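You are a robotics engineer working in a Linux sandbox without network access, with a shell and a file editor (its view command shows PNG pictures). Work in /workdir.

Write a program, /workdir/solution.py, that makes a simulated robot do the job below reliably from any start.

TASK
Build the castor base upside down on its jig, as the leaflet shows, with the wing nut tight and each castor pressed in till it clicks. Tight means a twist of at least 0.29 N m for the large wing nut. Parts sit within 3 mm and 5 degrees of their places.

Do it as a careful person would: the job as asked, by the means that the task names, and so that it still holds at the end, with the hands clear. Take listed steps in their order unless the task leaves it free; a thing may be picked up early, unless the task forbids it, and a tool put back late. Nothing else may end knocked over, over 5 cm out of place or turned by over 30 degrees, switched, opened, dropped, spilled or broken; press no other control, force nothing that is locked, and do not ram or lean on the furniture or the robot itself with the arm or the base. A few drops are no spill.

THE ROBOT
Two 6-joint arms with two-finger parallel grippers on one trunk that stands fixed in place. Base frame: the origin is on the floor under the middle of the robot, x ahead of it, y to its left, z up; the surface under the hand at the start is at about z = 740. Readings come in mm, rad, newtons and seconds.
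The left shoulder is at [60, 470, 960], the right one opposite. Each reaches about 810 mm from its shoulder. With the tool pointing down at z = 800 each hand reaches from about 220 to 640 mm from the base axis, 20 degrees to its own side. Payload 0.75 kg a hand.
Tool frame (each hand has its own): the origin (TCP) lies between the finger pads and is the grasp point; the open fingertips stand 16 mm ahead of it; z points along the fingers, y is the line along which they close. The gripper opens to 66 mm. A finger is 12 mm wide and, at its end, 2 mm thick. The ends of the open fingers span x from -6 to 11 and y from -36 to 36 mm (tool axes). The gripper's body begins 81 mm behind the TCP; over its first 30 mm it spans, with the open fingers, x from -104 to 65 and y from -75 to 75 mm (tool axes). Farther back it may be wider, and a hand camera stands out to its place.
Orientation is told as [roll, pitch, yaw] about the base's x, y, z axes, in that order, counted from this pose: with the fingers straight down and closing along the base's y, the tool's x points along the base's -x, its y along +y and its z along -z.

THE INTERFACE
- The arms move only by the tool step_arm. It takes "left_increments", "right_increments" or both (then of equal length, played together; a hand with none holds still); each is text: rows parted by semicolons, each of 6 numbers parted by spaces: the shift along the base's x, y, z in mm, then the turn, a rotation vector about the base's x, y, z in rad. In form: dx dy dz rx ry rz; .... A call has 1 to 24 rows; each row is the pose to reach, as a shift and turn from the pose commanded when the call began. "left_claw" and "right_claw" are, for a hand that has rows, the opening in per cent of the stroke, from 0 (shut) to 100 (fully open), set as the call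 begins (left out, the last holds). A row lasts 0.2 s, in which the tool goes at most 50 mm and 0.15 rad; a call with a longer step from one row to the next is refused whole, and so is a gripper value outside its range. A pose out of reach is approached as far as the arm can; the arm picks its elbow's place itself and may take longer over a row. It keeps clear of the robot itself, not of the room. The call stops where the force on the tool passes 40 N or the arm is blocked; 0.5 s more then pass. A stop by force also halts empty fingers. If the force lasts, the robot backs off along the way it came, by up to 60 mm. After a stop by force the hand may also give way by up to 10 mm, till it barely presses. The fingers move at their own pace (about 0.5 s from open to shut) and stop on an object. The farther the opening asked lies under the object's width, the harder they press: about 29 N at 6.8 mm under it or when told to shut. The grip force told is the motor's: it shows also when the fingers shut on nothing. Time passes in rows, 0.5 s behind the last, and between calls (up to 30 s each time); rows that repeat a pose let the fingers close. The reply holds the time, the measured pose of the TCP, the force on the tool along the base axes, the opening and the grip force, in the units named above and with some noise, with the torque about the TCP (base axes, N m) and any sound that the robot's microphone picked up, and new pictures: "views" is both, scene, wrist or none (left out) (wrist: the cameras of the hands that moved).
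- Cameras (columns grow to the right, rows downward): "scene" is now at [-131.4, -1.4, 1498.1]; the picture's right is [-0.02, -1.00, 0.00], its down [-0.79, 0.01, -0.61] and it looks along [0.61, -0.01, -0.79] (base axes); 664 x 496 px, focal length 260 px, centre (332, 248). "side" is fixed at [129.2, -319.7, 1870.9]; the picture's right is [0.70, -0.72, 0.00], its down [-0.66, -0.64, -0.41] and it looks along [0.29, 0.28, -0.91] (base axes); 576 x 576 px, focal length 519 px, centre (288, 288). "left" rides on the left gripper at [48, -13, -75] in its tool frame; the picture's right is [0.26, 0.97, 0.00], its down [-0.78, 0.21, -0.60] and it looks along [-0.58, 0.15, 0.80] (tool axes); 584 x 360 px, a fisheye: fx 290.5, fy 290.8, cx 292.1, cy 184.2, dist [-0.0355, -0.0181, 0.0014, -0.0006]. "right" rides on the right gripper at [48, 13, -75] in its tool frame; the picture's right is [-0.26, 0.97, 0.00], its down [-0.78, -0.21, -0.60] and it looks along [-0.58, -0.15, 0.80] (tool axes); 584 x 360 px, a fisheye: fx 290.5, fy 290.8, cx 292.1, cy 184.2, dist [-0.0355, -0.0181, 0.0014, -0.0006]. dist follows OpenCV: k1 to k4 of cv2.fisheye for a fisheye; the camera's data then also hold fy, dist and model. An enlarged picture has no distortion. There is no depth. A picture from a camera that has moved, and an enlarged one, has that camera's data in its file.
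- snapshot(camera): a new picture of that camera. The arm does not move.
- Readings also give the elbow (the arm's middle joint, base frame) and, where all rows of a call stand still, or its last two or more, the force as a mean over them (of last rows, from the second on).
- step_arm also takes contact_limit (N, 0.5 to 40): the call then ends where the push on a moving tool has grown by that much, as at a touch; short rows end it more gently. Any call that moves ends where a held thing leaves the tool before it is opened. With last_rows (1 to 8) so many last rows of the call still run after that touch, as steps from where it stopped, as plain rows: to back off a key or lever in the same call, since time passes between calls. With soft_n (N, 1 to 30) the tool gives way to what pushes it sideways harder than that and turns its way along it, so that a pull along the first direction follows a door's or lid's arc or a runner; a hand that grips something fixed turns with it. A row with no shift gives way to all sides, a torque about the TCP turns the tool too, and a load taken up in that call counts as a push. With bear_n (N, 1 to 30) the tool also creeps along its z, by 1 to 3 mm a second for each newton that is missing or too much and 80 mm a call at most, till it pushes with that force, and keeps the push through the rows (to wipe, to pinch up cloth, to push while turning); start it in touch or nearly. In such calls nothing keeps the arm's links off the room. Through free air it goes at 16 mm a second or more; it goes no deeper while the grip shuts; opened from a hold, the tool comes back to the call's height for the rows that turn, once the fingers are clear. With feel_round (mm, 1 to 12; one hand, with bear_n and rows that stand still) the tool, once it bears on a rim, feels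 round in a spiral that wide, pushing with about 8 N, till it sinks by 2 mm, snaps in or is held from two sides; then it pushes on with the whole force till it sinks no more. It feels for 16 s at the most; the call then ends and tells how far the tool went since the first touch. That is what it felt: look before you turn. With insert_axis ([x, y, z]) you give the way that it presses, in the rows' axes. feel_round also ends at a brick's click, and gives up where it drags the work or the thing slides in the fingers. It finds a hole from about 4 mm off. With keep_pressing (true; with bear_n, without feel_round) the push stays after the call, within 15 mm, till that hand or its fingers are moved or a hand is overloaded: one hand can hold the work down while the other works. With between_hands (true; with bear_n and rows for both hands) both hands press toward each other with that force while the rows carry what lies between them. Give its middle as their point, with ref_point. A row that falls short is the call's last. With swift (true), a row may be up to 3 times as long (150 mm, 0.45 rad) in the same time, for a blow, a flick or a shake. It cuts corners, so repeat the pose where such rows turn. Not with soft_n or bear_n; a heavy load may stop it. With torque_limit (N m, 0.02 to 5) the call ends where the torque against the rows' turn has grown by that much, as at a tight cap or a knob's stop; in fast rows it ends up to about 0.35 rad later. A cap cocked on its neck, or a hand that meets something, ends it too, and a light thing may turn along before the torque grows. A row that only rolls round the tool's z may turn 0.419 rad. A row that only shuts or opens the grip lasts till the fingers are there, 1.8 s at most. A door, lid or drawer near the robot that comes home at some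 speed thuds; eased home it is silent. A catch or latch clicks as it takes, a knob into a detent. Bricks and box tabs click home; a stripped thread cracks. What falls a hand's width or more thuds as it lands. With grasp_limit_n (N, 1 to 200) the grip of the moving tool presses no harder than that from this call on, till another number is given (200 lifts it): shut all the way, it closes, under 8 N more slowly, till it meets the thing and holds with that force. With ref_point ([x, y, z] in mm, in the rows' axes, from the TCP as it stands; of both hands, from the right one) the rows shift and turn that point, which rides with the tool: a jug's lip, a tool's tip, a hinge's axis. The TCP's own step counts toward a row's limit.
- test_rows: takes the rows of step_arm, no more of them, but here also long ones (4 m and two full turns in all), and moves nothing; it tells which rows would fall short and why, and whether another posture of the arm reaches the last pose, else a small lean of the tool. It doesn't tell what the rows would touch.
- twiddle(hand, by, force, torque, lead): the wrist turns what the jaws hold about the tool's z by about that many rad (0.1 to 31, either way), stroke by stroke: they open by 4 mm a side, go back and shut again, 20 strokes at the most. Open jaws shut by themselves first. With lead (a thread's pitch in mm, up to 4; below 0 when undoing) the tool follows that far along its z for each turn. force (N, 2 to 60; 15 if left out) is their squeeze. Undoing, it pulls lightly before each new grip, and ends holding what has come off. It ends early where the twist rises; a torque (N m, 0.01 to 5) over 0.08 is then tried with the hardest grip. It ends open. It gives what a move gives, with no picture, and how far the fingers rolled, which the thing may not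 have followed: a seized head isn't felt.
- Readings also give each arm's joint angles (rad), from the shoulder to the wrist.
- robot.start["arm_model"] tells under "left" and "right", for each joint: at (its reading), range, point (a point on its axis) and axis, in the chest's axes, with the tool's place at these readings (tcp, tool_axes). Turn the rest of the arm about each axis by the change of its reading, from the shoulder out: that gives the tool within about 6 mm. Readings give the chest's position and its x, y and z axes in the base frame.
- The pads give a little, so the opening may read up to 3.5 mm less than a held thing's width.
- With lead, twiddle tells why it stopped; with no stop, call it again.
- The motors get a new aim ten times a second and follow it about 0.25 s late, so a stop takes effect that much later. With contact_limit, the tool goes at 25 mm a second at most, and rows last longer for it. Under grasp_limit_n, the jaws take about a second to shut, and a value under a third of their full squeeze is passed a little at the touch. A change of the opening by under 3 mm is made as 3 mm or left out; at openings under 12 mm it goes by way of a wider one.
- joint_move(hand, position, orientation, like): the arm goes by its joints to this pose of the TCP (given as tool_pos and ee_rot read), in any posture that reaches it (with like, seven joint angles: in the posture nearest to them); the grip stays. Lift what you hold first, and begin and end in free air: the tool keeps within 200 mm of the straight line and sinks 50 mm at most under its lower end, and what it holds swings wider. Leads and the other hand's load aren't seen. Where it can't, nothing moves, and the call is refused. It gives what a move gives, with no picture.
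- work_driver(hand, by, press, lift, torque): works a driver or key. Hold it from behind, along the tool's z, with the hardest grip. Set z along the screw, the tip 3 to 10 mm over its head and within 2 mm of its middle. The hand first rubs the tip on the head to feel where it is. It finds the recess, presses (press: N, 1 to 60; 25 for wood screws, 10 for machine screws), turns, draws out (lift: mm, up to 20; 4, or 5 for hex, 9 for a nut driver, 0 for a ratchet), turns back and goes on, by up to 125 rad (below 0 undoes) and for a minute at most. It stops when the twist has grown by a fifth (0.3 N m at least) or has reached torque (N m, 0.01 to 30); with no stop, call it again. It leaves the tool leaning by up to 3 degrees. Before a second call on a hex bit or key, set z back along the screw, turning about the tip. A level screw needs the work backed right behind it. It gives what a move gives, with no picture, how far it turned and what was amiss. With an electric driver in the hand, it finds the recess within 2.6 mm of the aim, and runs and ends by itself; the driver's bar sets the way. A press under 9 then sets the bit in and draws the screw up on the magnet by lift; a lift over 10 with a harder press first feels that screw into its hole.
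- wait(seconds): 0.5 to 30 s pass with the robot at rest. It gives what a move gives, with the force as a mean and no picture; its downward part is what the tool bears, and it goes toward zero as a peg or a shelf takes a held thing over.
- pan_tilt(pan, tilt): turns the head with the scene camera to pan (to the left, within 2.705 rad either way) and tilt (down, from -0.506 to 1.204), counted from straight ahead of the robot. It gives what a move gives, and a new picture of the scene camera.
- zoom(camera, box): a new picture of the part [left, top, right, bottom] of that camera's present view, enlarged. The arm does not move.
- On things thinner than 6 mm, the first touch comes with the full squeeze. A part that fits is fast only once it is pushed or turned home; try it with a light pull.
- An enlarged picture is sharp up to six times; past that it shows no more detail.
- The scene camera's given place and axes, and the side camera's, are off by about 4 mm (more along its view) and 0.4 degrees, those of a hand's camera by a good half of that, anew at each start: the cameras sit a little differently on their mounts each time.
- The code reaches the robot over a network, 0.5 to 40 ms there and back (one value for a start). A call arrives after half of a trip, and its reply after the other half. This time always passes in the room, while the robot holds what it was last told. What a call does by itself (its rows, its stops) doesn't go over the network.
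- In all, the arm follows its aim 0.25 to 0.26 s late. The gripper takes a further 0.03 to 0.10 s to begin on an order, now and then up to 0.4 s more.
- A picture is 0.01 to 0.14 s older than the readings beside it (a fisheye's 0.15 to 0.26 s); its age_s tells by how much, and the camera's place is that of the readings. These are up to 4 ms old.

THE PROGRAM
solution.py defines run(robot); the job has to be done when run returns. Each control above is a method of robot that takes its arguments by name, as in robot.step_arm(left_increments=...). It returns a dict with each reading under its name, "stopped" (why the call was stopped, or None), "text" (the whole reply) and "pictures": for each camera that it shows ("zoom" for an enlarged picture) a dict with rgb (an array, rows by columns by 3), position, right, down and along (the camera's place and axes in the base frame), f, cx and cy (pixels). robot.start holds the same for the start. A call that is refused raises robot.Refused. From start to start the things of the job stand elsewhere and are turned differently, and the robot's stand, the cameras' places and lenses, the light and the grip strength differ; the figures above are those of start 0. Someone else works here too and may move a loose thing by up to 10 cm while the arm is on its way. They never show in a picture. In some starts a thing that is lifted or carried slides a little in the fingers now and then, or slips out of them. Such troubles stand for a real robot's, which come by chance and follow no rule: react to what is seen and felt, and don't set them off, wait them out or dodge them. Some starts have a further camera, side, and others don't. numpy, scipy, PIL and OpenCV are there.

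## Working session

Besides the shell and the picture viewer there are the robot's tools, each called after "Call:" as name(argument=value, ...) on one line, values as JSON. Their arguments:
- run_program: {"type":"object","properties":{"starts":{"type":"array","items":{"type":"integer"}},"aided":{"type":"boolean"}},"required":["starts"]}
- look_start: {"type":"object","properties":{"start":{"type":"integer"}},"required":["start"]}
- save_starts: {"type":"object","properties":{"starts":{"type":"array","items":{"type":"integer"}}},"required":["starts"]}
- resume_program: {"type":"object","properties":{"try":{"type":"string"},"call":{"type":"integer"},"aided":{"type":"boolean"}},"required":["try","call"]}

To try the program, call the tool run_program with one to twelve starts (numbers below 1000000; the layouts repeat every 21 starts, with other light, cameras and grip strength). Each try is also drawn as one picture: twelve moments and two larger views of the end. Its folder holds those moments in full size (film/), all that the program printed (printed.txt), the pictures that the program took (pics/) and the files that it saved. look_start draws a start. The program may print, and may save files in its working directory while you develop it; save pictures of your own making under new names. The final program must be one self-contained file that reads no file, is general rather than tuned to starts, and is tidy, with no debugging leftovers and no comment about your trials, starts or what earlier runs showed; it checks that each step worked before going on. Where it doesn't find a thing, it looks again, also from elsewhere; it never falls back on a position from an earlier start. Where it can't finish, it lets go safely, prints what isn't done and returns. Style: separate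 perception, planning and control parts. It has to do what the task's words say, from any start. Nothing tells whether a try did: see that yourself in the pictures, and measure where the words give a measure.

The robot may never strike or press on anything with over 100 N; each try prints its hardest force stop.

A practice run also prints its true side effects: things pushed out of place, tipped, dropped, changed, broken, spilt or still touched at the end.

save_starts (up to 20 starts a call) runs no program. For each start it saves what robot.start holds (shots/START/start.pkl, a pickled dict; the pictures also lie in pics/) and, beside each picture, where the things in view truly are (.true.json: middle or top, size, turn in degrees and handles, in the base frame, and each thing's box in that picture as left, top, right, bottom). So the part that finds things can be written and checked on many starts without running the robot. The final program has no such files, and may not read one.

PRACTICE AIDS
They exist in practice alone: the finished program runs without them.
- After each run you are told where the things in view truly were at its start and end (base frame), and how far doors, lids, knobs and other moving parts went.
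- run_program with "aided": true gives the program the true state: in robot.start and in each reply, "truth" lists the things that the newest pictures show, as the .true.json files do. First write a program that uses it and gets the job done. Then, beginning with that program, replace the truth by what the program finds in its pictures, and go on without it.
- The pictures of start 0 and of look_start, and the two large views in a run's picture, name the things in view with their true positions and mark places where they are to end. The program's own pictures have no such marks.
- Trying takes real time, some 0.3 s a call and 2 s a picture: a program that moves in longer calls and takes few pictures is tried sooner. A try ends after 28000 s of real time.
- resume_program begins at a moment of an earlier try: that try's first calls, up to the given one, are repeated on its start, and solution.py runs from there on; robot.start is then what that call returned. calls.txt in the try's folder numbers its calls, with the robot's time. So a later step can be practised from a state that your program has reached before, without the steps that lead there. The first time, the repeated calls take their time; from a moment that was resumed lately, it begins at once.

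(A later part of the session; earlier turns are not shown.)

```bash
cd /workdir; cat src/31_space.py src/32_grips.py
```

```text
def box_points(xs, ys, zs):
    """Points on the faces of a box."""
    grid = np.array(list(itertools.product(
        *(np.linspace(low, high, 2 + (high - low) // 20) for low, high in (xs, ys, zs)))))
    return grid[((grid == grid.min(0)) | (grid == grid.max(0))).any(1)]


FINGER_POINTS = np.array([
    (x, y, TIP[2] - back) for back in (0, 3, 6, 10, 15, 21, 28, 36, 46, 61, 78)
    for x in np.linspace(-1.5 - 0.35 * min(back, 61), 9 + 0.3 * min(back, 61), 3 + back // 20)
    for y in (0.1 * min(back, 61), min(2 + 0.39 * back, 23))])
PALM_POINTS = np.vstack([           # of the right hand: its rail, its two cameras and its wrist
    box_points((-28, 28), (-80, 80), (-112, -75)), box_points((39, 69), (-1, 29), (-98, -67)),
    box_points((-110, -57), (-27, 27), (-138, -92)), box_points((-42, 42), (-42, 42), (-240, -170))[::2]])


def hand_points(chain, *openings):
    """Points all over a hand, in the tool's frame, with the fingers at each of some openings."""
    fingers = [(FINGER_POINTS + EY * opening / 2) * [1, side, 1] for opening in openings for side in (1, -1)]
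    return np.vstack([PALM_POINTS * [1, -chain.outward, 1], *fingers])


def look_pose(tool):
    """Where the hand's camera has a good view of what the tool is to grip."""
    return tool @ shift(10, 0, -65)


def view_pose(arm, point, side, rise, distance, roll=0.0):
    """The tool's pose for a wide view of a point: from so far to the side of the arm's own way to it."""
    sight = np.array([-math.sin(22 * DEG), 0, math.cos(22 * DEG)])
    axes = (rot(EZ * (heading(point - arm.chain.shoulder) + side * DEG)) @ rot(EY * (rise - 68) * DEG)
            @ DOWN @ rot(EZ * roll * DEG))
    return frame(axes, point - axes @ (arm.mount[:3, 3] + sight * distance))


def park_pose(chain):
    """Where a hand is out of the other's way and out of the head's view."""
    return frame(rot(EZ * 0.3 * chain.outward) @ DOWN, (330, 550 * chain.outward, 1080))


class Space:
    """The free room over the work top. What is free at a pose is free all the way up from it."""

    PRICES = {0: 4.0, 2: 2.0, 4: 0.8, 8: 0.25, 12: 0.0}     # of a hand with so many mm round it
    MARGIN, GAP = 12, 20                                    # beside and under a hand on its way
    DETOURS = sorted(itertools.product(np.arange(0, 0.9, 0.04), (0, 0.2, 0.45, 0.7)),
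                     key=lambda detour: detour[0] + 0.3 * detour[1])

    def __init__(self, scene, without=(), assembly=True):
        bodies = scene.loose + scene.fixtures + (scene.assembly() if assembly else [])
        self.relief = Relief([body for body in bodies if body not in without], scene.ground)
        self.maps = {}

    def heights(self, margin):
        if margin not in self.maps:
            self.maps[margin] = self.relief.widened(margin)
        return self.maps[margin]

    def clearance(self, poses, points, margin=MARGIN):
        """How high some points, at each pose, are over whatever is near them."""
        world = apply(poses, points)
        return (world[..., 2] - self.heights(margin)[Relief.cells(world)]).min(-1)

    def crowding(self, poses, points):
        """The price of each pose for the narrowness round some points; infinite where they hit."""
        prices = np.full(len(poses), np.inf)
        for first in range(0, len(poses), 1000):
            world = apply(poses[first:first + 1000], points)
            cells = np.ravel_multi_index(Relief.cells(world), Relief.SIZE)
            for margin, price in self.PRICES.items():
                room = (world[..., 2] - self.heights(margin).take(cells)).min(1)
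                prices[first:first + 1000][room > margin / 4] = price
        return prices

    def rate(self, chain, tools, openings, widths, mass):
        """The cost of gripping or letting go at each of some tool poses, coming from above."""
        steep = -tools[:, 2, 2]
        costs = np.where((steep > 0.45) & (abs(tools[:, 2, 1]) < 0.3), 1 - steep, np.inf)
        able = np.flatnonzero(np.isfinite(costs))
        q = chain.solve(tools[able])
        costs[able] += chain.strain(q, mass)
        for other in (raised(tools[able], 70), look_pose(tools[able])):
            near = chain.solve(other)
            costs[able[~chain.allows(near, 0.04) | (abs(near - q).max(1) > 0.8)]] = np.inf
        jaws = np.broadcast_to(np.c_[openings, widths], (len(tools), 2))
        for pair in np.unique(jaws[np.isfinite(costs)], axis=0):
            able = np.isfinite(costs) & (jaws == pair).all(1)
            costs[able] += self.crowding(tools[able], hand_points(chain, *pair))
        return costs

    def above(self, pose, points, gap=GAP):
        """The pose, raised till the points are clear of everything by a gap."""
        return raised(pose, float(np.clip(gap - self.clearance(pose, points), 0, 110)))

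    def climb(self, chain, q, points, mass=0.0):
        """The joint angles on the way up from q, as far as is needed and within reach."""
        pose, path = chain.forward(q), [q]
        rise = self.above(pose, points)[2, 3] - pose[2, 3]
        for height in np.linspace(0, rise, 1 + math.ceil((rise - 2) / 28))[1:]:
            higher = chain.toward(raised(pose, height), path[-1], mass)
            miss = difference(chain.forward(higher), raised(pose, height))
            if norm(miss[:3]) > 8 or abs(higher - path[-1]).max() > 0.6:
                break
            path.append(higher)
        return path

    def route(self, chain, start, end, points, mass):
        """Joint angles from start to end: up, across as low as is safe, and down; or None."""
        up, down = self.climb(chain, start, points, mass), self.climb(chain, end, points)
        ends = np.array([up[-1], down[-1]])
        spare = np.clip(chain.reserve(up[-1], mass) - 0.1, 0.3, 1.2)       # wherever the shoulder rises
        for margin in (self.MARGIN, 4, 0):
            least = min(self.GAP - 6, self.clearance(chain.forward(ends), points, margin).min() - 4)
            for path in self.crossings(chain, *ends, burdened=spare < 1.2) if least > 0 else ():
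                rising = path[:-1][np.diff(path[:, 1]) < 0]
                if (chain.allows(path[1:-1], -0.05).all() and (chain.reserve(rising, mass) > spare).all()
                        and self.clearance(chain.forward(path), points, margin).min() > least):
                    return [*up[1:], *path[3::3], *down[-2::-1]]
        return None

    def crossings(self, chain, start, end, burdened):
        """The ways across, the lowest first. A burdened arm may first tuck its hand in sideways."""
        for lift, fold in self.DETOURS:
            yield self.arch(chain, start, end, np.array([0, -lift, fold, 0, 0, 0]))
        for side in sorted((1, -1), key=lambda side: -side * start[3]) if burdened else ():
            tucking = start[None]
            for joint, angle in ((2, min(start[2], 0.63)), (3, 1.45 * side), (4, 2.0)):
                goal = np.where(np.arange(6) == joint, angle, tucking[-1])
                tucking = np.r_[tucking, self.arch(chain, tucking[-1], goal, 0)[1:]]
            for lift, fold in self.DETOURS[::3]:
                yield np.r_[tucking, self.arch(chain, tucking[-1], end, np.array([0, -lift, fold, 0, 0, 0]))[1:]]

    @staticmethod
    def arch(chain, start, end, bulge):
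        """Joint angles from start to end, with a bulge between: three for each row of a move."""
        def sampled(count):
            share = np.linspace(0, 1, count + 1)[:, None]
            return start + (end - start) * share + bulge * np.minimum(4 * np.minimum(share, 1 - share), 1)
        coarse = sampled(8)
        poses = chain.reading(coarse)
        steps = np.array([difference(a, b) for a, b in zip(poses[1:], poses)])
        rows = max(np.linalg.norm(steps[:, :3], axis=1).max() / 40, abs(np.diff(coarse, axis=0)).max() / 0.22,
                   np.linalg.norm(steps[:, 3:], axis=1).max() / 0.125) * 8
        return sampled(3 * max(1, math.ceil(rows)))


NEVER = math.inf


def fan(point, closings, approach, tilts, width, room, cost=0.0, seating=lambda axes: NEVER, swivels=False):
    """Grips on a point: closing along each of some lines, coming in at each tilt about that line.

    room is how much wider than the part the fingers open; seating gives, for the tool's axes in
    the part's frame, what it costs more to put the part in with that grip; swivels says that
    the grip is on a castor's wheel, about which its fork can swing.
    """
    for closing, tilt, side in itertools.product(closings, tilts, (1, -1)):
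        along = rot(np.asarray(closing) * tilt * DEG) @ approach
        axes = np.c_[np.cross(side * closing, along), side * closing, along]
        yield frame(axes, point - axes @ PAD), width, min(width + room, 66), cost, seating(axes), swivels


def spokes(angles, axis=EZ, first=EY):
    return [rot(axis * angle * DEG) @ first for angle in angles]


def from_above(extra=0.0, camera_on_top=0.4):
    """A seating cost that favours the hand's camera looking in under the part."""
    return lambda axes: extra + (axes[2, 0] > 0.05) * camera_on_top if axes[2, 2] < -0.6 else NEVER


class Grips:
    """The ways to hold a kind of part of some mass (kg); the other fields have an entry for each grip."""

    def __init__(self, *fans, mass=0.0):
        self.mass = mass
        fields = map(np.array, zip(*itertools.chain(*fans)))
        self.poses, self.widths, self.openings, self.costs, self.seating, self.swivels = fields

    def rate(self, space, chain, poses, among=None):
        """The cost of each grip (columns) on a part at each of some poses (rows)."""
        among = np.ones(len(self.poses), bool) if among is None else among
        costs = np.full((len(poses), len(among)), NEVER)
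        tools = (poses[:, None] @ self.poses[among]).reshape(-1, 4, 4)
        jaws = (np.tile(field[among], len(poses)) for field in (self.openings, self.widths))
        costs[:, among] = space.rate(chain, tools, *jaws, self.mass).reshape(len(poses), -1)
        return costs


def leg_grips():
    def head_in_sight(extra):
        return lambda axes: extra + 1.5 * axes[0, 2] ** 2 if axes[0, 0] > 0 else NEVER
    tilts = range(-35, 36, 7)
    for room, cost in ((22, 0), (12, 0.7)):
        yield fan((-45, 0, 24), [EY], -EZ, tilts, 34.6, room, cost, head_in_sight(0))
        yield fan((-20, 0, 22), [EY], -EZ, tilts, 32.6, room, cost, head_in_sight(0.6))
        yield fan((8, 0, 20), [EY], -EZ, tilts, 30.3, room, cost)
        yield fan((SOCKET, 0, 26), spokes((-30, 0, 30)), -EZ, range(-30, 31, 15), 33.9, room, cost + 1.5)
    for tilt in range(-48, 49, 12):     # the socket's rim, for a leg that lies crosswise and far off
        height = 29 + 4.3 * math.cos(tilt * DEG) + 5.3 * abs(math.sin(tilt * DEG))
        yield fan((SOCKET, 0, height), spokes(range(45, 136, 15)), -EZ, [tilt], 33.9, 16, 3.0)
    for side in (1, -1):                # a leg that has fallen on its side
        yield fan((-10, side * 4, 17.3), [EZ], -side * EY, range(-45, 46, 15), 34.6, 20, 1.0)


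def castor_grips():
    def stem_in_sight(extra):
        return lambda axes: extra if axes[2, 0] < 0 else NEVER
    for side in (1, -1):
        for tilt, extra in ((28, 1.0), (35, 0), (40, 0.1), (45, 0.4)):      # the fork: firm enough to press
            yield fan(AXLE - 2 * EZ, [EX], side * EY, [-side * tilt], 45.4, 19, 0, stem_in_sight(extra))
        yield fan(AXLE - 2 * EZ, [EX], side * EY, -side * np.arange(-30, 16, 15), 45.4, 19)
        yield fan(AXLE - side * 15.5 * EY, spokes(range(0, 180, 15), EY, EX), side * EY,
                  range(-60, 61, 15), 40, 16, 0.3, swivels=True)            # a wheel's tread
    yield fan(AXLE, [EY], -EZ, range(0, 360, 15), 42.4, 18, 0.3, swivels=True)      # the wheels' faces


def bush_grips():
    around = spokes(range(0, 180, 15))
    yield fan((0, 0, 23.5), around, -EZ, (-54, -47, -40, *range(-32, 33, 8), 40, 47, 54), 25, 17, 0, from_above())
    yield fan((0, 0, 23.5), around, -EZ, range(-36, 37, 18), 25, 8, 0.7, from_above())
    yield fan((0, 0, 23.5), around, -EZ, (-80, -64, 64, 80), 25, 17, 0.3)
    yield fan((0, 0, 9), around, EZ, (-50, -35, 0, 35, 50), 16, 20, 0.5)


def nut_grips():
    for room, cost in ((20, 0), (10, 0.7)):
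        yield fan((0, 0, 9), spokes((-15, 0, 15)), -EZ, range(-40, 41, 8), 23, room, cost, from_above())
        yield fan((0, 0, 9), spokes((-30, 30)), -EZ, range(-24, 25, 8), 23, room, cost + 0.2, from_above())
    yield fan((0, 0, 19), [EX], -EZ, range(0, 360, 12), 49.6, 16, 1.0, from_above(1.0))
    for x in (-19, 19):                 # one wing, where there is no room for more
        yield fan((x, 0, 20), [EY], -EZ, range(-45, 46, 15), 4.7, 10, 2.0)


def washer_grips():
    around = spokes(range(0, 180, 15))
    yield fan((0, 0, -0.3), around, -EZ, range(-32, 33, 8), 30, 18, 0, from_above())
    yield fan((0, 0, 1), around, -EZ, (-105, -90, -75, -60, 60, 75, 90, 105), 30, 18, 1.0)       # for one on edge
    for tilt in range(-32, 33, 8):      # for a washer that lies flat: with the fingertips just clear
        height = 4.3 * math.cos(tilt * DEG) + 5.3 * abs(math.sin(tilt * DEG)) + 0.3
        yield fan((0, 0, height), around, -EZ, [tilt], 30, 18, 3.5, from_above())


def disc_grips():
    for step, tilts in ((15, range(-42, 43, 6)), (5, (-54, -51, -48, 48, 51, 54))):
        yield fan((0, 0, 12), spokes(range(0, 180, step)), -EZ, tilts, 40, 18, 0, from_above(camera_on_top=3))


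GRIPS = {
    LEG: Grips(*leg_grips(), mass=0.25), DISC: Grips(*disc_grips(), mass=0.4), WASHER: Grips(*washer_grips()),
    NUT: Grips(*nut_grips()), BUSH: Grips(*bush_grips()), CASTOR: Grips(*castor_grips(), mass=0.06)}
```

```bash
cd /workdir; cat src/33_plan.py
```

```text
@dataclasses.dataclass
class Move:
    """Taking a loose part: to its seat, or to a staging place if there is one."""

    cost: float
    arm: "Arm"
    body: Body
    onward: np.ndarray          # for each grip, the cost of going on with it
    staging: "Staging" = None


class Staging:
    """The free places where a part may be put down, and the cost of going on from each."""

    PENALTY = 4.0               # for each time that a part is put down and taken again

    def __init__(self, scene, arms, body, finish):
        """finish has, for each arm, the cost of seating the part with each grip."""
        space, grips = Space(scene, [body]), GRIPS[body.shape]
        self.poses, self.costs = self.places(scene, space, arms, body)
        rates = {arm: grips.rate(space, arm.chain, self.poses) for arm in arms}
        self.onward = {arm: np.full(len(grips.poses), NEVER) for arm in arms}
        self.values = self.costs
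        for _ in range(2 if len(self.poses) else 0):
            self.values = self.costs + self.PENALTY + np.min([
                (rates[arm] + grips.costs + np.minimum(finish[arm], self.onward[arm])).min(1)
                for arm in arms], 0)
            self.onward = {arm: (rates[arm] + self.values[:, None]).min(0) for arm in arms}

    @staticmethod
    def places(scene, space, arms, body):
        """Some poses of the part on the bare work top, and what each costs for lack of room."""
        shape, grid = body.shape, Relief.grid()
        free = Relief.within(scene.top, 25) & (space.relief.height < TABLE + 1)
        room = cv2.distanceTransform(free.astype(np.uint8), cv2.DIST_L2, 5) * Relief.CELL
        spots = []
        for arm in arms:
            reach = np.linalg.norm((grid - arm.chain.shoulder)[..., :2], axis=-1)
            merit = np.minimum(room, shape.radius + 60) - 0.25 * np.maximum(abs(reach - 410) - 70, 0)
            merit[(room < min(shape.radius, 30) + 8) | (reach > 680)] = -np.inf
            for _ in range(4):
                if np.isfinite(merit.max()):
                    spots.append(grid[np.unravel_index(merit.argmax(), merit.shape)])
                    merit[np.linalg.norm(grid - spots[-1], axis=-1) < 70] = -np.inf
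        rests = resting(shape, [*STAGING_UPS[shape], body.pose[2, :3]], 18)
        extra = np.where(np.arange(len(rests)) < len(rests) - 18, 0.0, 3.0)
        poses = (shift(np.reshape(spots, (-1, 1, 3))) @ rests).reshape(-1, 4, 4)
        poses[:, :2, 3] -= (poses[:, :3, :3] @ shape.middle)[:, :2]
        least = room[Relief.cells(apply(poses, shape.cloud))].min(1)
        costs = np.tile(extra, len(spots)) + np.maximum(45 - least, 0) / 25
        return poses[least > 8], costs[least > 8]

    def best(self, space, arm, load):
        """Some places for a part as it is held, the best first. A round part may lie on any side."""
        spin = wrap(math.pi - 2 * heading(load.held[1])) / 2 if load.shape in (WASHER, BUSH) else 0
        poses = self.poses @ turn(EZ, spin)
        costs = space.rate(arm.chain, poses @ inverse(load.held), load.opening, load.width, arm.mass)
        costs += np.minimum(self.values, self.costs + 30)
        return [poses[k] for k in costs.argsort()[:8] if costs[k] < NEVER]


STAGING_UPS = {     # a washer is let go aslant, to keep the fingertips off the work top, and drops flat
    LEG: [EZ], DISC: [EZ], WASHER: [(0.8, 0, 1), (-0.8, 0, 1)], NUT: [EZ], BUSH: [EZ, (1, 0, 0.2)], CASTOR: [EY, -EY]}


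class Planner:
    """Chooses the part, the arm, the grip and the seat, and how to turn the hub for them."""

    STEP = 6 * DEG              # of the hub's turns

    def __init__(self, scene, arms):
        self.scene, self.arms = scene, arms
        self.sectors = {}
        self.tried = []         # the tool's pose at each grip that has not led to its end
        self.hints = []         # where parts were last seen that have gone from there

    def seats(self, shape):
        """The slot and the pose of each way in which a part may go into an empty seat."""
        spins = FITTINGS[shape].spins
        pairs = list(itertools.product(self.scene.empty(shape), turn(EZ, np.arange(spins) * 2 * math.pi / spins)))
        return ([slot for slot, _ in pairs],
                np.array([self.scene.hub.pose @ seat_pose(shape, slot) @ spin for slot, spin in pairs]))

    def seating_costs(self, space, arm, shape, seats):
        """The cost of each seat (rows) with each grip."""
        grips, poses = GRIPS[shape], raised(seats, max(FITTINGS[shape].end, 0))
        return grips.seating + grips.rate(space, arm.chain, poses, np.isfinite(grips.seating))

    def seat_for(self, arm, load):
        """The best slot and pose for a part as it is held, or None."""
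        space, (slots, seats) = Space(self.scene), self.seats(load.shape)
        tools = raised(seats, max(FITTINGS[load.shape].end, 0)) @ inverse(load.held)
        costs = space.rate(arm.chain, tools, load.opening, load.width, arm.mass)
        costs[np.isin(slots, [self.scene.slot_near(body) for body in self.scene.riders()])] = NEVER
        costs += 0.05 * abs(arm.chain.solve(tools) - arm.q).max(1)
        return (slots[costs.argmin()], seats[costs.argmin()]) if np.isfinite(costs).any() else None

    def taking_costs(self, body, arms, without=()):
        """For each arm, the cost of each grip on a loose part."""
        space, grips = Space(self.scene, [body, *without]), GRIPS[body.shape]
        costs, tools = grips.costs.astype(float), body.pose @ grips.poses
        for tool in self.tried:
            relative = inverse(tool) @ tools
            costs += 1.5 * ((np.linalg.norm(relative[:, :3, 3], axis=1) < 12) & (np.trace(relative, 0, 1, 2) > 3.85))
        return {arm: costs + grips.rate(space, arm.chain, body.pose[None])[0] for arm in arms}

    def grip_for(self, move, nearness):
        """The number of the best grip for a move, or None; nearness favours the present posture."""
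        arm = move.arm
        costs = self.taking_costs(move.body, [arm])[arm] + move.onward
        looks = arm.chain.solve(look_pose(move.body.pose @ GRIPS[move.body.shape].poses))
        costs += nearness * np.linalg.norm(looks - arm.q, axis=1)
        return costs.argmin() if np.isfinite(costs).any() else None

    def fitting_move(self, bodies):
        """The best next move toward seating one of some loose parts of a kind, or None."""
        shape, space = bodies[0].shape, Space(self.scene)
        seats = self.seats(shape)[1]
        finish = {arm: self.seating_costs(space, arm, shape, seats).min(0) for arm in self.arms}
        taking = {body: self.taking_costs(body, self.arms) for body in bodies if not self.scene.lying_on(body)}
        moves = [Move((costs[arm] + finish[arm]).min(), arm, body, finish[arm])
                 for body, costs in taking.items() for arm in self.arms]
        for body in sorted(taking, key=lambda body: min(costs.min() for costs in taking[body].values())):
            if not any(move.cost < Staging.PENALTY + 2 or move.staging for move in moves):
                moves += self.staging_moves(body, finish)
        moves = [move for move in moves if move.cost < NEVER]
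        return min(moves, key=lambda move: move.cost) if moves else self.freeing_move(bodies)

    def staging(self, body, finish=None):
        return Staging(self.scene, self.arms, body, finish or dict.fromkeys(self.arms, GRIPS[body.shape].seating))

    def staging_moves(self, body, finish=None):
        staging, taking = self.staging(body, finish), self.taking_costs(body, self.arms)
        moves = [Move((taking[arm] + staging.onward[arm]).min(), arm, body, staging.onward[arm], staging)
                 for arm in self.arms]
        return [move for move in moves if move.cost < NEVER]

    def clearing_move(self, body):
        """The best move that puts a part down elsewhere, where it is easy to take again; or None."""
        moves = [] if self.scene.lying_on(body) else self.staging_moves(body)
        return min(moves, key=lambda move: move.cost) if moves else None

    def freeing_move(self, bodies):
        """A move that takes away what lies on one of some parts or keeps the fingers off it."""
        for body in bodies:
            near = [other for other in self.scene.loose if other is not body
                    and norm(other.centre - body.centre) < other.shape.radius + body.shape.radius + 40]
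            gains = {other: min(costs.min() for costs in self.taking_costs(body, self.arms, [other]).values())
                     for other in near}
            for other in self.scene.lying_on(body) or sorted(near, key=gains.get):
                if move := self.clearing_move(other):
                    return move
        return None

    def freeing_turn(self, bodies):
        """One of some parts, and the turn of the hub that takes the legs out of the way to it; or None."""
        scene, options = self.scene, []
        for angle in np.array([18, -18, 36, -36]) * DEG:
            if self.push(angle):
                scene.turn_hub(angle)
                options += [(min(costs.min() for costs in self.taking_costs(body, self.arms).values()) + abs(angle),
                             body, angle) for body in bodies]
                scene.turn_hub(-angle)
        options = [option for option in options if option[0] < NEVER]
        return min(options, key=lambda option: option[0])[1:] if options else None

    def search_points(self):
        """The places to look at closely for a part that is missing, the likeliest first."""
        yield from self.hints[::-1][:2]
        places = [self.scene.centre + (x, y, 0) for y in range(-520, 521, 173) for x in (-170, 20, 190)]
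        inside = Relief.within(self.scene.top, 0) & (self.scene.tall < TABLE + 100)
        last = self.hints[-1] if self.hints else self.scene.centre
        yield from sorted((place for place in places if inside[Relief.cells(place)]), key=lambda place: norm(place - last))

    def sector(self, arm, shape):
        """An arm's strain at a seat, for each STEP of the seat's direction from the hub."""
        if (arm, shape) not in self.sectors:
            grips, fitting = GRIPS[shape], FITTINGS[shape]
            good = grips.seating < 0.5
            spins = turn(EZ, np.arange(0, fitting.spins, 2) * 2 * math.pi / fitting.spins)
            tools = seat_pose(shape, 0) @ spins[:, None] @ grips.poses[good]
            costs = grips.seating[good] + 1 + tools[..., 2, 2]
            self.sectors[arm, shape] = np.array([
                (costs + arm.chain.strain(arm.chain.solve(shift(self.scene.centre) @ turn(EZ, angle) @ tools))).min()
                for angle in np.arange(0, 2 * math.pi - 0.01, self.STEP)])
        return self.sectors[arm, shape]

    def hub_turn(self, bodies):
        """How far to turn the hub so that empty seats for these parts come within easy reach."""
        shape, scene = bodies[0].shape, self.scene
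        if FITTINGS[shape].count == 1 or len(scene.empty(LEG)) == FITTINGS[LEG].count:
            return 0.0
        arm = min(self.arms, key=lambda arm: min(norm(body.centre - arm.chain.shoulder) for body in bodies))
        sector = self.sector(arm, shape)
        turns = np.arange(-30, 31) * self.STEP
        angles = heading(scene.hub.pose[:, 0]) + turns[:, None] + np.array(scene.empty(shape)) * 72 * DEG
        excess = np.interp(angles, np.arange(len(sector)) * self.STEP, np.minimum(sector - sector.min(), 9),
                           period=2 * math.pi)
        if excess[turns == 0].min() < 1.0:
            return 0.0
        merit = (np.clip(1.6 - excess, 0, None) * (excess < 0.8)).sum(1) - 0.25 * abs(turns)
        merit -= 0.08 * abs(wrap(scene.turned + turns))
        for way in (1, -1):
            push = self.push(way * math.pi)
            merit -= np.where(turns * way > (abs(push.angle) if push else 0), 0.7 if push else NEVER, 0)
        return turns[merit.argmax()]

    def push(self, angle):
        """The fingertip's push on a leg that turns the hub by as much of an angle as it can; or None."""
        scene, way = self.scene, np.sign(angle)
        turns = turn(EZ, np.linspace(0, angle, 2 + int(abs(angle) / self.STEP)))
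        pushes = []
        for arm, (shape, slot), radius, tilt, roll in itertools.product(
                self.arms, scene.fitted, (165, 120), (0, 15, 30), (0, math.pi)):
            if shape is LEG:
                axes = rot(EY * tilt * DEG) @ DOWN @ rot(EZ * roll)
                flank = 18.03 - (radius - 59.5) * 0.0406 + 4.5 + (165 - radius) * 0.03
                tool = turn(EZ, slot * 72 * DEG) @ frame(axes, [radius, -way * flank, 36] - axes @ TIP)
                path = scene.hub.pose @ turns @ tool
                start = shift(scene.hub.pose[:3, :3] @ rot(EZ * slot * 72 * DEG) @ EY * -way * 17) @ path[0]
                q = arm.chain.solve(np.r_[[raised(start, 80)], path])
                jumps = abs(np.diff(q, axis=0)).max(1) > 0.7
                costs = np.maximum.accumulate(np.where(jumps, NEVER, arm.chain.strain(q[1:])))
                count = (costs < 2.5).sum() * arm.chain.allows(q[0])
                if count >= min(4, len(turns)):
                    done = angle * (count - 1) / (len(turns) - 1)
                    pushes.append(Push(costs[count - 1] * 0.1 + (165 - radius) / 200 - abs(done),
                                       arm, slot, done, start, path[:count]))
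        space, bare = Space(scene), Space(scene, assembly=False)
        for push in sorted(pushes, key=lambda push: push.cost):
            points = hand_points(push.arm.chain, 0)
            if (space.crowding(push.start[None], points)[0] < 1 and space.crowding(push.path[:1], points[points[:, 2] < -12])[0] < 3
                    and bare.crowding(push.path, points).max() < 3):
                return push
        return None

    def fork(self):
        """The arm and the least tilt with which it reaches the nut at ease."""
        for tilt in np.arange(8, 40) * DEG:
            for arm in self.arms:
                fork = Fork(arm, self.scene.centre, tilt)
                q = arm.chain.solve(np.array([fork.pose(STUD_TOP), fork.pose(STUD_TOP + 40)]))
                if q[0, 2] > 0.7 and arm.chain.allows(q).all():
                    return fork
        return None

    def brace(self, fork):
        """The other arm, a slot and a grip on its leg's end, well clear of the fork; or None."""
        arm = next(arm for arm in self.arms if arm is not fork.arm)
        swept = apply(fork.pose(STUD_TOP + 10) @ turn(EZ, np.arange(18) * 20 * DEG), hand_points(fork.arm.chain, 66))
        tree, points, options = KDTree(swept.reshape(-1, 3)), hand_points(arm.chain, 60), []
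        grips = Grips(fan((SOCKET - 2, 0, 22), spokes((-20, 0, 20)), -EZ, range(-40, 41, 8), 33.9, 26))
        for slot in range(FITTINGS[LEG].count):
            leg = self.scene.hub.pose @ seat_pose(LEG, slot)
            costs = grips.rate(Space(self.scene, assembly=False), arm.chain, leg[None])[0]
            for cost, grip in zip(costs, grips.poses):
                if cost < NEVER and (gap := tree.query(apply(leg @ grip, points))[0].min()) > 20:
                    options.append((cost + max(70 - gap, 0) / 15, slot, grip))
        return (arm, *min(options, key=lambda option: option[0])[1:]) if options else None


@dataclasses.dataclass
class Push:
    """Turning the hub by an angle, with shut fingers on the side of the leg in a slot."""

    cost: float
    arm: "Arm"
    slot: int
    angle: float
    start: np.ndarray           # the tool's pose a little off the leg
    path: np.ndarray

    def lack(self, centre):
        """The angle about the hub by which the fingertips are short of the path's end."""
        return wrap(heading(apply(self.path[-1], TIP) - centre) - heading(apply(self.arm.pose, TIP) - centre))


@dataclasses.dataclass
class Fork:
    """An arm that turns the nut with its fingers astride it, by rolling its tilted hand."""

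    arm: "Arm"
    centre: np.ndarray
    tilt: float

    def pose(self, height):
        """The tool's pose, unrolled, with the fingertips about this high over the work top."""
        away = heading(self.centre - self.arm.chain.shoulder)
        axes = rot(EZ * away) @ rot(-EY * self.tilt) @ DOWN
        return frame(axes, self.centre + (height + 5) * EZ - axes[:, 2] * (TIP[2] - 5 / math.cos(self.tilt)))

    def roll_for(self, nut):
        """The roll to start a stroke from: with the fingers square to the wings."""
        rolls = np.arange(-2.9, 0.3, 0.02)
        closing = (self.pose(0) @ turn(EZ, rolls))[:, :3, 1]
        return rolls[abs(closing @ nut[:3, 0]).argmin()]
```

```bash
cd /workdir; cat src/40_arm.py
```

```text
# ======================================================================================
# Control
# ======================================================================================

class Trouble(Exception):
    """A step that did not go as planned."""


class Stopped(Trouble):
    """A move that the robot ended early."""


class Mislaid(Trouble):
    """A part that is not where it was thought to be."""

    def __init__(self, body):
        super().__init__(f"the {body.shape.name} is not where it was")
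        self.body = body


class Replan(Trouble):
    """A step that has to be planned anew from what a closer look has shown."""


class Arm:
    """One arm: where it truly is, and how its soft joints are brought where they should be."""

    PLAY = np.array([0.05, 0.15, 0.35, 0.1, 0.15, 0.12]) * DEG      # of the joints' friction
    GIVE = np.array([0, 2, 1, 3, 2, 0]) * 1e-3 * DEG                # sag for each mm of lever
    STALL = 4.2 * DEG           # the lag of a shoulder that is too weak to rise
    STROKE = 66.0

    def __init__(self, rig, side):
        self.rig, self.side = rig, side
        start = rig.robot.start
        self.chain = Chain(start["arm_model"][side], start["chest position"])
        self.read(start)
        self.lens = View(start["pictures"][side])
        self.mount = inverse(self.chain.reading(self.q)) @ self.lens.told
        self.load = None
        self.bias = np.zeros(6)                     # where the joints rest, beyond their sag
        self.aim = self.q - self.sag(self.q)        # the joint angles that were last commanded
        self.synced = False                         # whether those are known, not just guessed

    def read(self, reply):
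        side = self.side
        axes = Rotation.from_euler("xyz", reply[side + "_ee_rot"]).as_matrix() @ DOWN
        coarse = np.array(reply[side + "_joint angles"])[Chain.JOINTS]
        fine = self.chain.angles(frame(axes, reply[side + "_tool_pos"]))
        self.q = fine if abs(fine - coarse).max() < 0.02 else coarse
        self.opening = reply[side + "_grip_width"]

    @property
    def pose(self):
        return self.chain.forward(self.q)

    @property
    def mass(self):
        return GRIPS[self.load.shape].mass if self.load else 0.0

    @property
    def reserve(self):
        return self.chain.reserve(self.q, self.mass)

    def points(self, *openings):
        """Points all over the hand and its load, in the tool's frame."""
        points = hand_points(self.chain, self.opening, *openings)
        return np.r_[points, self.load.cloud] if self.load else points

    def sag(self, q):
        return self.bias - self.chain.jacobian(q)[2] * (self.GIVE + GRAVITY * self.mass / Chain.STIFFNESS)

    def play(self, q):
        """By how much each joint trails its aim. The shoulder's friction grows with its burden."""
        return self.PLAY * [1, 1 + abs(self.chain.burden(q, self.mass)) / 2, 1, 1, 1, 1]

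    def send(self, aims, opening=None):
        """Commands a row for each set of joint angles."""
        options = {} if opening is None else {self.side + "_claw": float(min(100 * opening / self.STROKE, 100))}
        for first in range(0, len(aims), 24):
            chunk, origin = np.clip(aims[first:first + 24], *self.chain.stops), self.chain.reading(self.aim)
            rows = [difference(self.chain.reading(aim), origin) for aim in chunk]
            options[self.side + "_increments"] = "; ".join(
                " ".join(f"{value:.5f}" for value in row) for row in rows)
            reply = self.rig.call("step_arm", **options)
            if reply["stopped"] or "out of reach" in reply["text"]:
                self.lose_aim()
                raise Stopped(f"the {self.side} arm stopped: {reply['stopped'] or 'out of reach'}")
            self.aim = chunk[-1]

    def lose_aim(self):
        """Takes up from the readings, after the robot has changed the commanded pose itself."""
        self.aim, self.synced = self.q - self.sag(self.q), False

    def sync(self, q=None):
        """Commands a pose outright, in free air, so that the steps from it are known again."""
        q = self.q if q is None else q
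        aim = q - self.sag(q) + self.bias
        pose = self.chain.reading(aim)
        angles = Rotation.from_matrix(pose[:3, :3] @ DOWN).as_euler("xyz")
        reply = self.rig.call("joint_move", hand=self.side, position=pose[:3, 3].tolist(),
                              orientation=angles.tolist(), like=np.insert(aim, 2, 0).tolist())
        self.aim, self.bias, self.synced = aim, np.zeros(6), True
        if reply["stopped"] or abs(self.q - q).max() > 0.1:
            self.lose_aim()

    def follow(self, path, opening=None, rest=0, free=True):
        """Takes the joints along a list of angles, leading each by what its friction holds back.

        rest is the number of rows to stand still after that; free says that the hand ends in
        free air, where the way the joints trail tells how far they sag.
        """
        aims, play = [self.aim], self.play(self.q)
        held, way = self.q.copy(), np.zeros(6)
        lead = np.clip(self.aim - self.q + self.sag(self.q), -play, play)
        for goal in path:
            way, play = np.where(abs(goal - held) > 0.04 * DEG, np.sign(goal - held), 0), self.play(goal)
            held, lead = np.where(way, goal, held), np.where(way, way * play, lead * 0.5)
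            aims += self.rows_between(aims[-1], goal - self.sag(goal) + lead)
        self.send(aims[1:] + aims[-1:] * rest, opening)
        lag = self.q - self.aim
        if lag[1] + lag[2] / 2 > self.STALL and self.reserve < 1.5:
            self.chain.strength -= max(self.reserve + 0.1, 0)
            self.sync()
        elif free:
            trailing = self.sag(self.q) - lag
            expected = np.where(way, way * play, np.clip(trailing, -play, play))
            step = np.clip((expected - trailing) * 0.55, -0.4 * DEG, 0.4 * DEG)
            self.bias = np.clip(self.bias + step, -2 * DEG, 2 * DEG)

    def rows_between(self, old, new):
        """Aims from old to new, so many that no row is too long. A burdened shoulder rises slowly."""
        rate = max(0.012, (self.chain.reserve(np.array([old, new]), self.mass).min() - 0.3) / 20)
        count = max(1, math.ceil((old - new)[1] / rate))
        while True:
            aims = np.linspace(old, new, count + 1)
            poses = self.chain.reading(aims)
            steps = np.array([difference(a, b) for a, b in zip(poses[1:], poses)])
            excess = max(np.linalg.norm(steps[:, :3], axis=1).max() / 48,
                         np.linalg.norm(steps[:, 3:], axis=1).max() / 0.145,
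                         abs(new - old).max() / count / 0.25)
            if excess <= 1:
                return list(aims[1:])
            count = max(count + 1, int(count * excess))

    def line(self, goal, pace=30.0, **options):
        """Takes the tool straight to a pose, by pace in each row."""
        start = self.pose
        step = difference(goal, start)
        count = max(1, math.ceil(max(norm(step[:3]) / pace, norm(step[3:]) / 0.11)))
        self.trace([blend(start, goal, (k + 1) / count) for k in range(count)], **options)

    def trace(self, poses, **options):
        """Takes the tool through some poses that lie close together."""
        path = [self.q]
        for pose in poses:
            path.append(self.chain.toward(pose, path[-1], self.mass))
            miss = difference(pose, self.chain.forward(path[-1]))
            if norm(miss[:3]) > 4 or norm(miss[3:]) > 12 * DEG or abs(path[-1] - path[-2]).max() > 1.5:
                raise Trouble(f"a move of the {self.side} arm is out of reach")
        self.follow(path[1:], **options)

    def settle(self, goal, across=0.6, along=1.5, lean=0.6 * DEG, tries=5, point=(0, 0, 0)):
        """Nudges the joints till a point of the tool is at its place in the goal."""
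        lean *= 4 if self.reserve < 0 else 1
        for count in range(tries + 1):
            miss = apply(goal, point) - apply(self.pose, point)
            if (norm(miss[:2]) < across and abs(miss[2]) < along
                    and norm(difference(goal, self.pose)[3:]) < lean):
                return True
            if count < tries:
                self.follow([self.q + self.nudge(goal, point, across, along, lean)])
        return False

    def nudge(self, goal, point, across, along, lean):
        """The joints' step toward a goal, leaving alone those that need not move."""
        pose, jacobian = self.pose, self.chain.jacobian(self.q)
        jacobian[:3] += np.cross(jacobian[3:].T, pose[:3, :3] @ point).T
        miss = np.r_[apply(goal, point) - apply(pose, point), difference(goal, pose)[3:]]
        scale = 1 / np.array([across, across, along, lean, lean, lean])
        jacobian, miss = jacobian * scale[:, None], miss * scale
        jitter = np.linalg.norm(jacobian * (self.play(self.q) * 0.25 + 0.025 * DEG), axis=0) ** 2
        best, least, weak = np.zeros(6), math.inf, self.reserve < 0
        for moving in map(np.array, itertools.product((False, True), repeat=6)):
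            if moving.any():
                step = np.zeros(6)
                step[moving] = np.linalg.lstsq(jacobian[:, moving], miss, rcond=None)[0]
                cost = norm(jacobian @ step - miss) ** 2 + jitter[moving].sum() * 0.3
                if cost < least and abs(step).max() < 0.3 and not (weak and step[1] < 0):
                    best, least = step, cost
        return best

    def catch_up(self, goal):
        """Shifts the aim by what the tool lacks to a pose, against a steady push or sag."""
        lack = self.chain.toward(goal, self.q, self.mass) - self.q
        self.send(self.rows_between(self.aim, self.aim + lack.clip(-3 * DEG, 3 * DEG)))

    def press(self, goal, point, force):
        """Aims so far beyond a pose that a point of the tool, held up there, bears straight down."""
        q = self.chain.solve(goal)
        jacobian = self.chain.jacobian(q)
        torques = -force * (jacobian[2] + np.cross(jacobian[3:].T, goal[:3, :3] @ point)[:, 2]) / 1000
        flex, play = torques / Chain.STIFFNESS, self.play(q)
        aim = q - self.sag(q) + flex + np.clip(flex, -play, play)
        self.send([*np.linspace(self.aim, aim, 4)[1:], aim])

    def relax(self):
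        """Stops bearing on what the hand touches."""
        self.follow([self.q], free=False)

    def roll(self, angle, opening=None, pause=0):
        """Rolls the hand to an angle about the tool's z, after a pause of so many rows for the fingers."""
        aim = np.r_[self.aim[:5], angle * self.chain.signs[5]]
        aims = np.linspace(self.aim, aim, 2 + int(abs(aim - self.aim)[5] / 0.4))[1:]
        self.send([self.aim] * pause + list(aims), opening)

    @property
    def rolled(self):
        """The roll that was commanded, and the one that was reached."""
        return self.aim[5] * self.chain.signs[5], self.q[5] * self.chain.signs[5]

    def grip(self, opening):
        self.send([self.aim] * 2, opening)

    def unload(self):
        """Lets go of the load where it is."""
        load, self.load = self.load, None
        self.relax()
        self.grip(load.opening)

    def fingers(self):
        """The fingers as bodies in the tool's frame."""
        return [Body(shift(0, side * self.opening / 2, 0), shape=FINGERS[side]) for side in (1, -1)]

    def pixels(self, tool, points):
        """Where some points lie in the wide picture of the hand's camera, with the tool at a pose."""
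        local = apply(inverse(tool @ self.mount), points)
        return unit(local[..., :2]) * np.arccos(unit(local)[..., 2:]) * self.lens.f * 0.985 + self.lens.centre

    def margin(self, tool, point):
        """How many pixels inside that picture a point lies."""
        pixel = self.pixels(tool, point)
        return min(*pixel, *(self.lens.size - pixel))

    def picture(self, points=None):
        """An enlarged picture from the hand's camera that takes in some points, or the fingers."""
        camera, box = self.pose @ self.mount, np.array([[92.0, 0.0], [492.0, 360.0]])
        if points is not None:
            pixels, size = self.pixels(self.pose, points), self.lens.size
            middle = (pixels.min(0) + pixels.max(0)) / 2
            half = np.minimum(np.maximum(np.ptp(pixels, axis=0) / 2, 55), [200, size[1] / 2])
            middle = np.clip(middle, half, size - half)
            box = np.array([middle - half, middle + half])
        reply = self.rig.call("zoom", camera=self.side, box=box.ravel().round(1).tolist())
        view = View(reply["pictures"]["zoom"], Body(camera))
        view.covers = [(b.shape, inverse(self.mount) @ b.pose, True) for b in self.fingers()]
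        return view


class Rig:
    """The robot: both arms and the head."""

    def __init__(self, robot):
        self.robot, self.head, self.snaps = robot, None, 0
        self.arms = [Arm(self, "left"), Arm(self, "right")]

    def call(self, control, **arguments):
        try:
            reply = getattr(self.robot, control)(**arguments)
        except self.robot.Refused as refusal:
            raise Trouble(f"{control} was refused: {refusal}") from refusal
        if "left_tool_pos" in reply:
            self.snaps += str(reply.get("heard")).count("snap")
            for arm in self.arms:
                arm.read(reply)
        return reply

    def head_view(self):
        """One sharp picture of all the work top, out of enlarged parts of the head's."""
        self.head = self.head or View(self.call("pan_tilt", pan=0, tilt=0.85)["pictures"]["scene"])
        pixels = self.head.project([*itertools.product((220, 900), (-760, 620), [TABLE]), (970, 0, TABLE + 270)])
        low, high = np.maximum(pixels.min(0), 0), np.minimum(pixels.max(0), self.head.size)
        tile = self.head.size / min(6, 1500 / self.head.f)
        firsts = map(np.linspace, low, high - tile, np.ceil((high - low) / tile).astype(int))
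        return View(stitch([self.call("zoom", camera="scene", box=np.r_[first, first + tile].tolist())["pictures"]["zoom"]
                            for first in map(np.array, itertools.product(*firsts))]))
```

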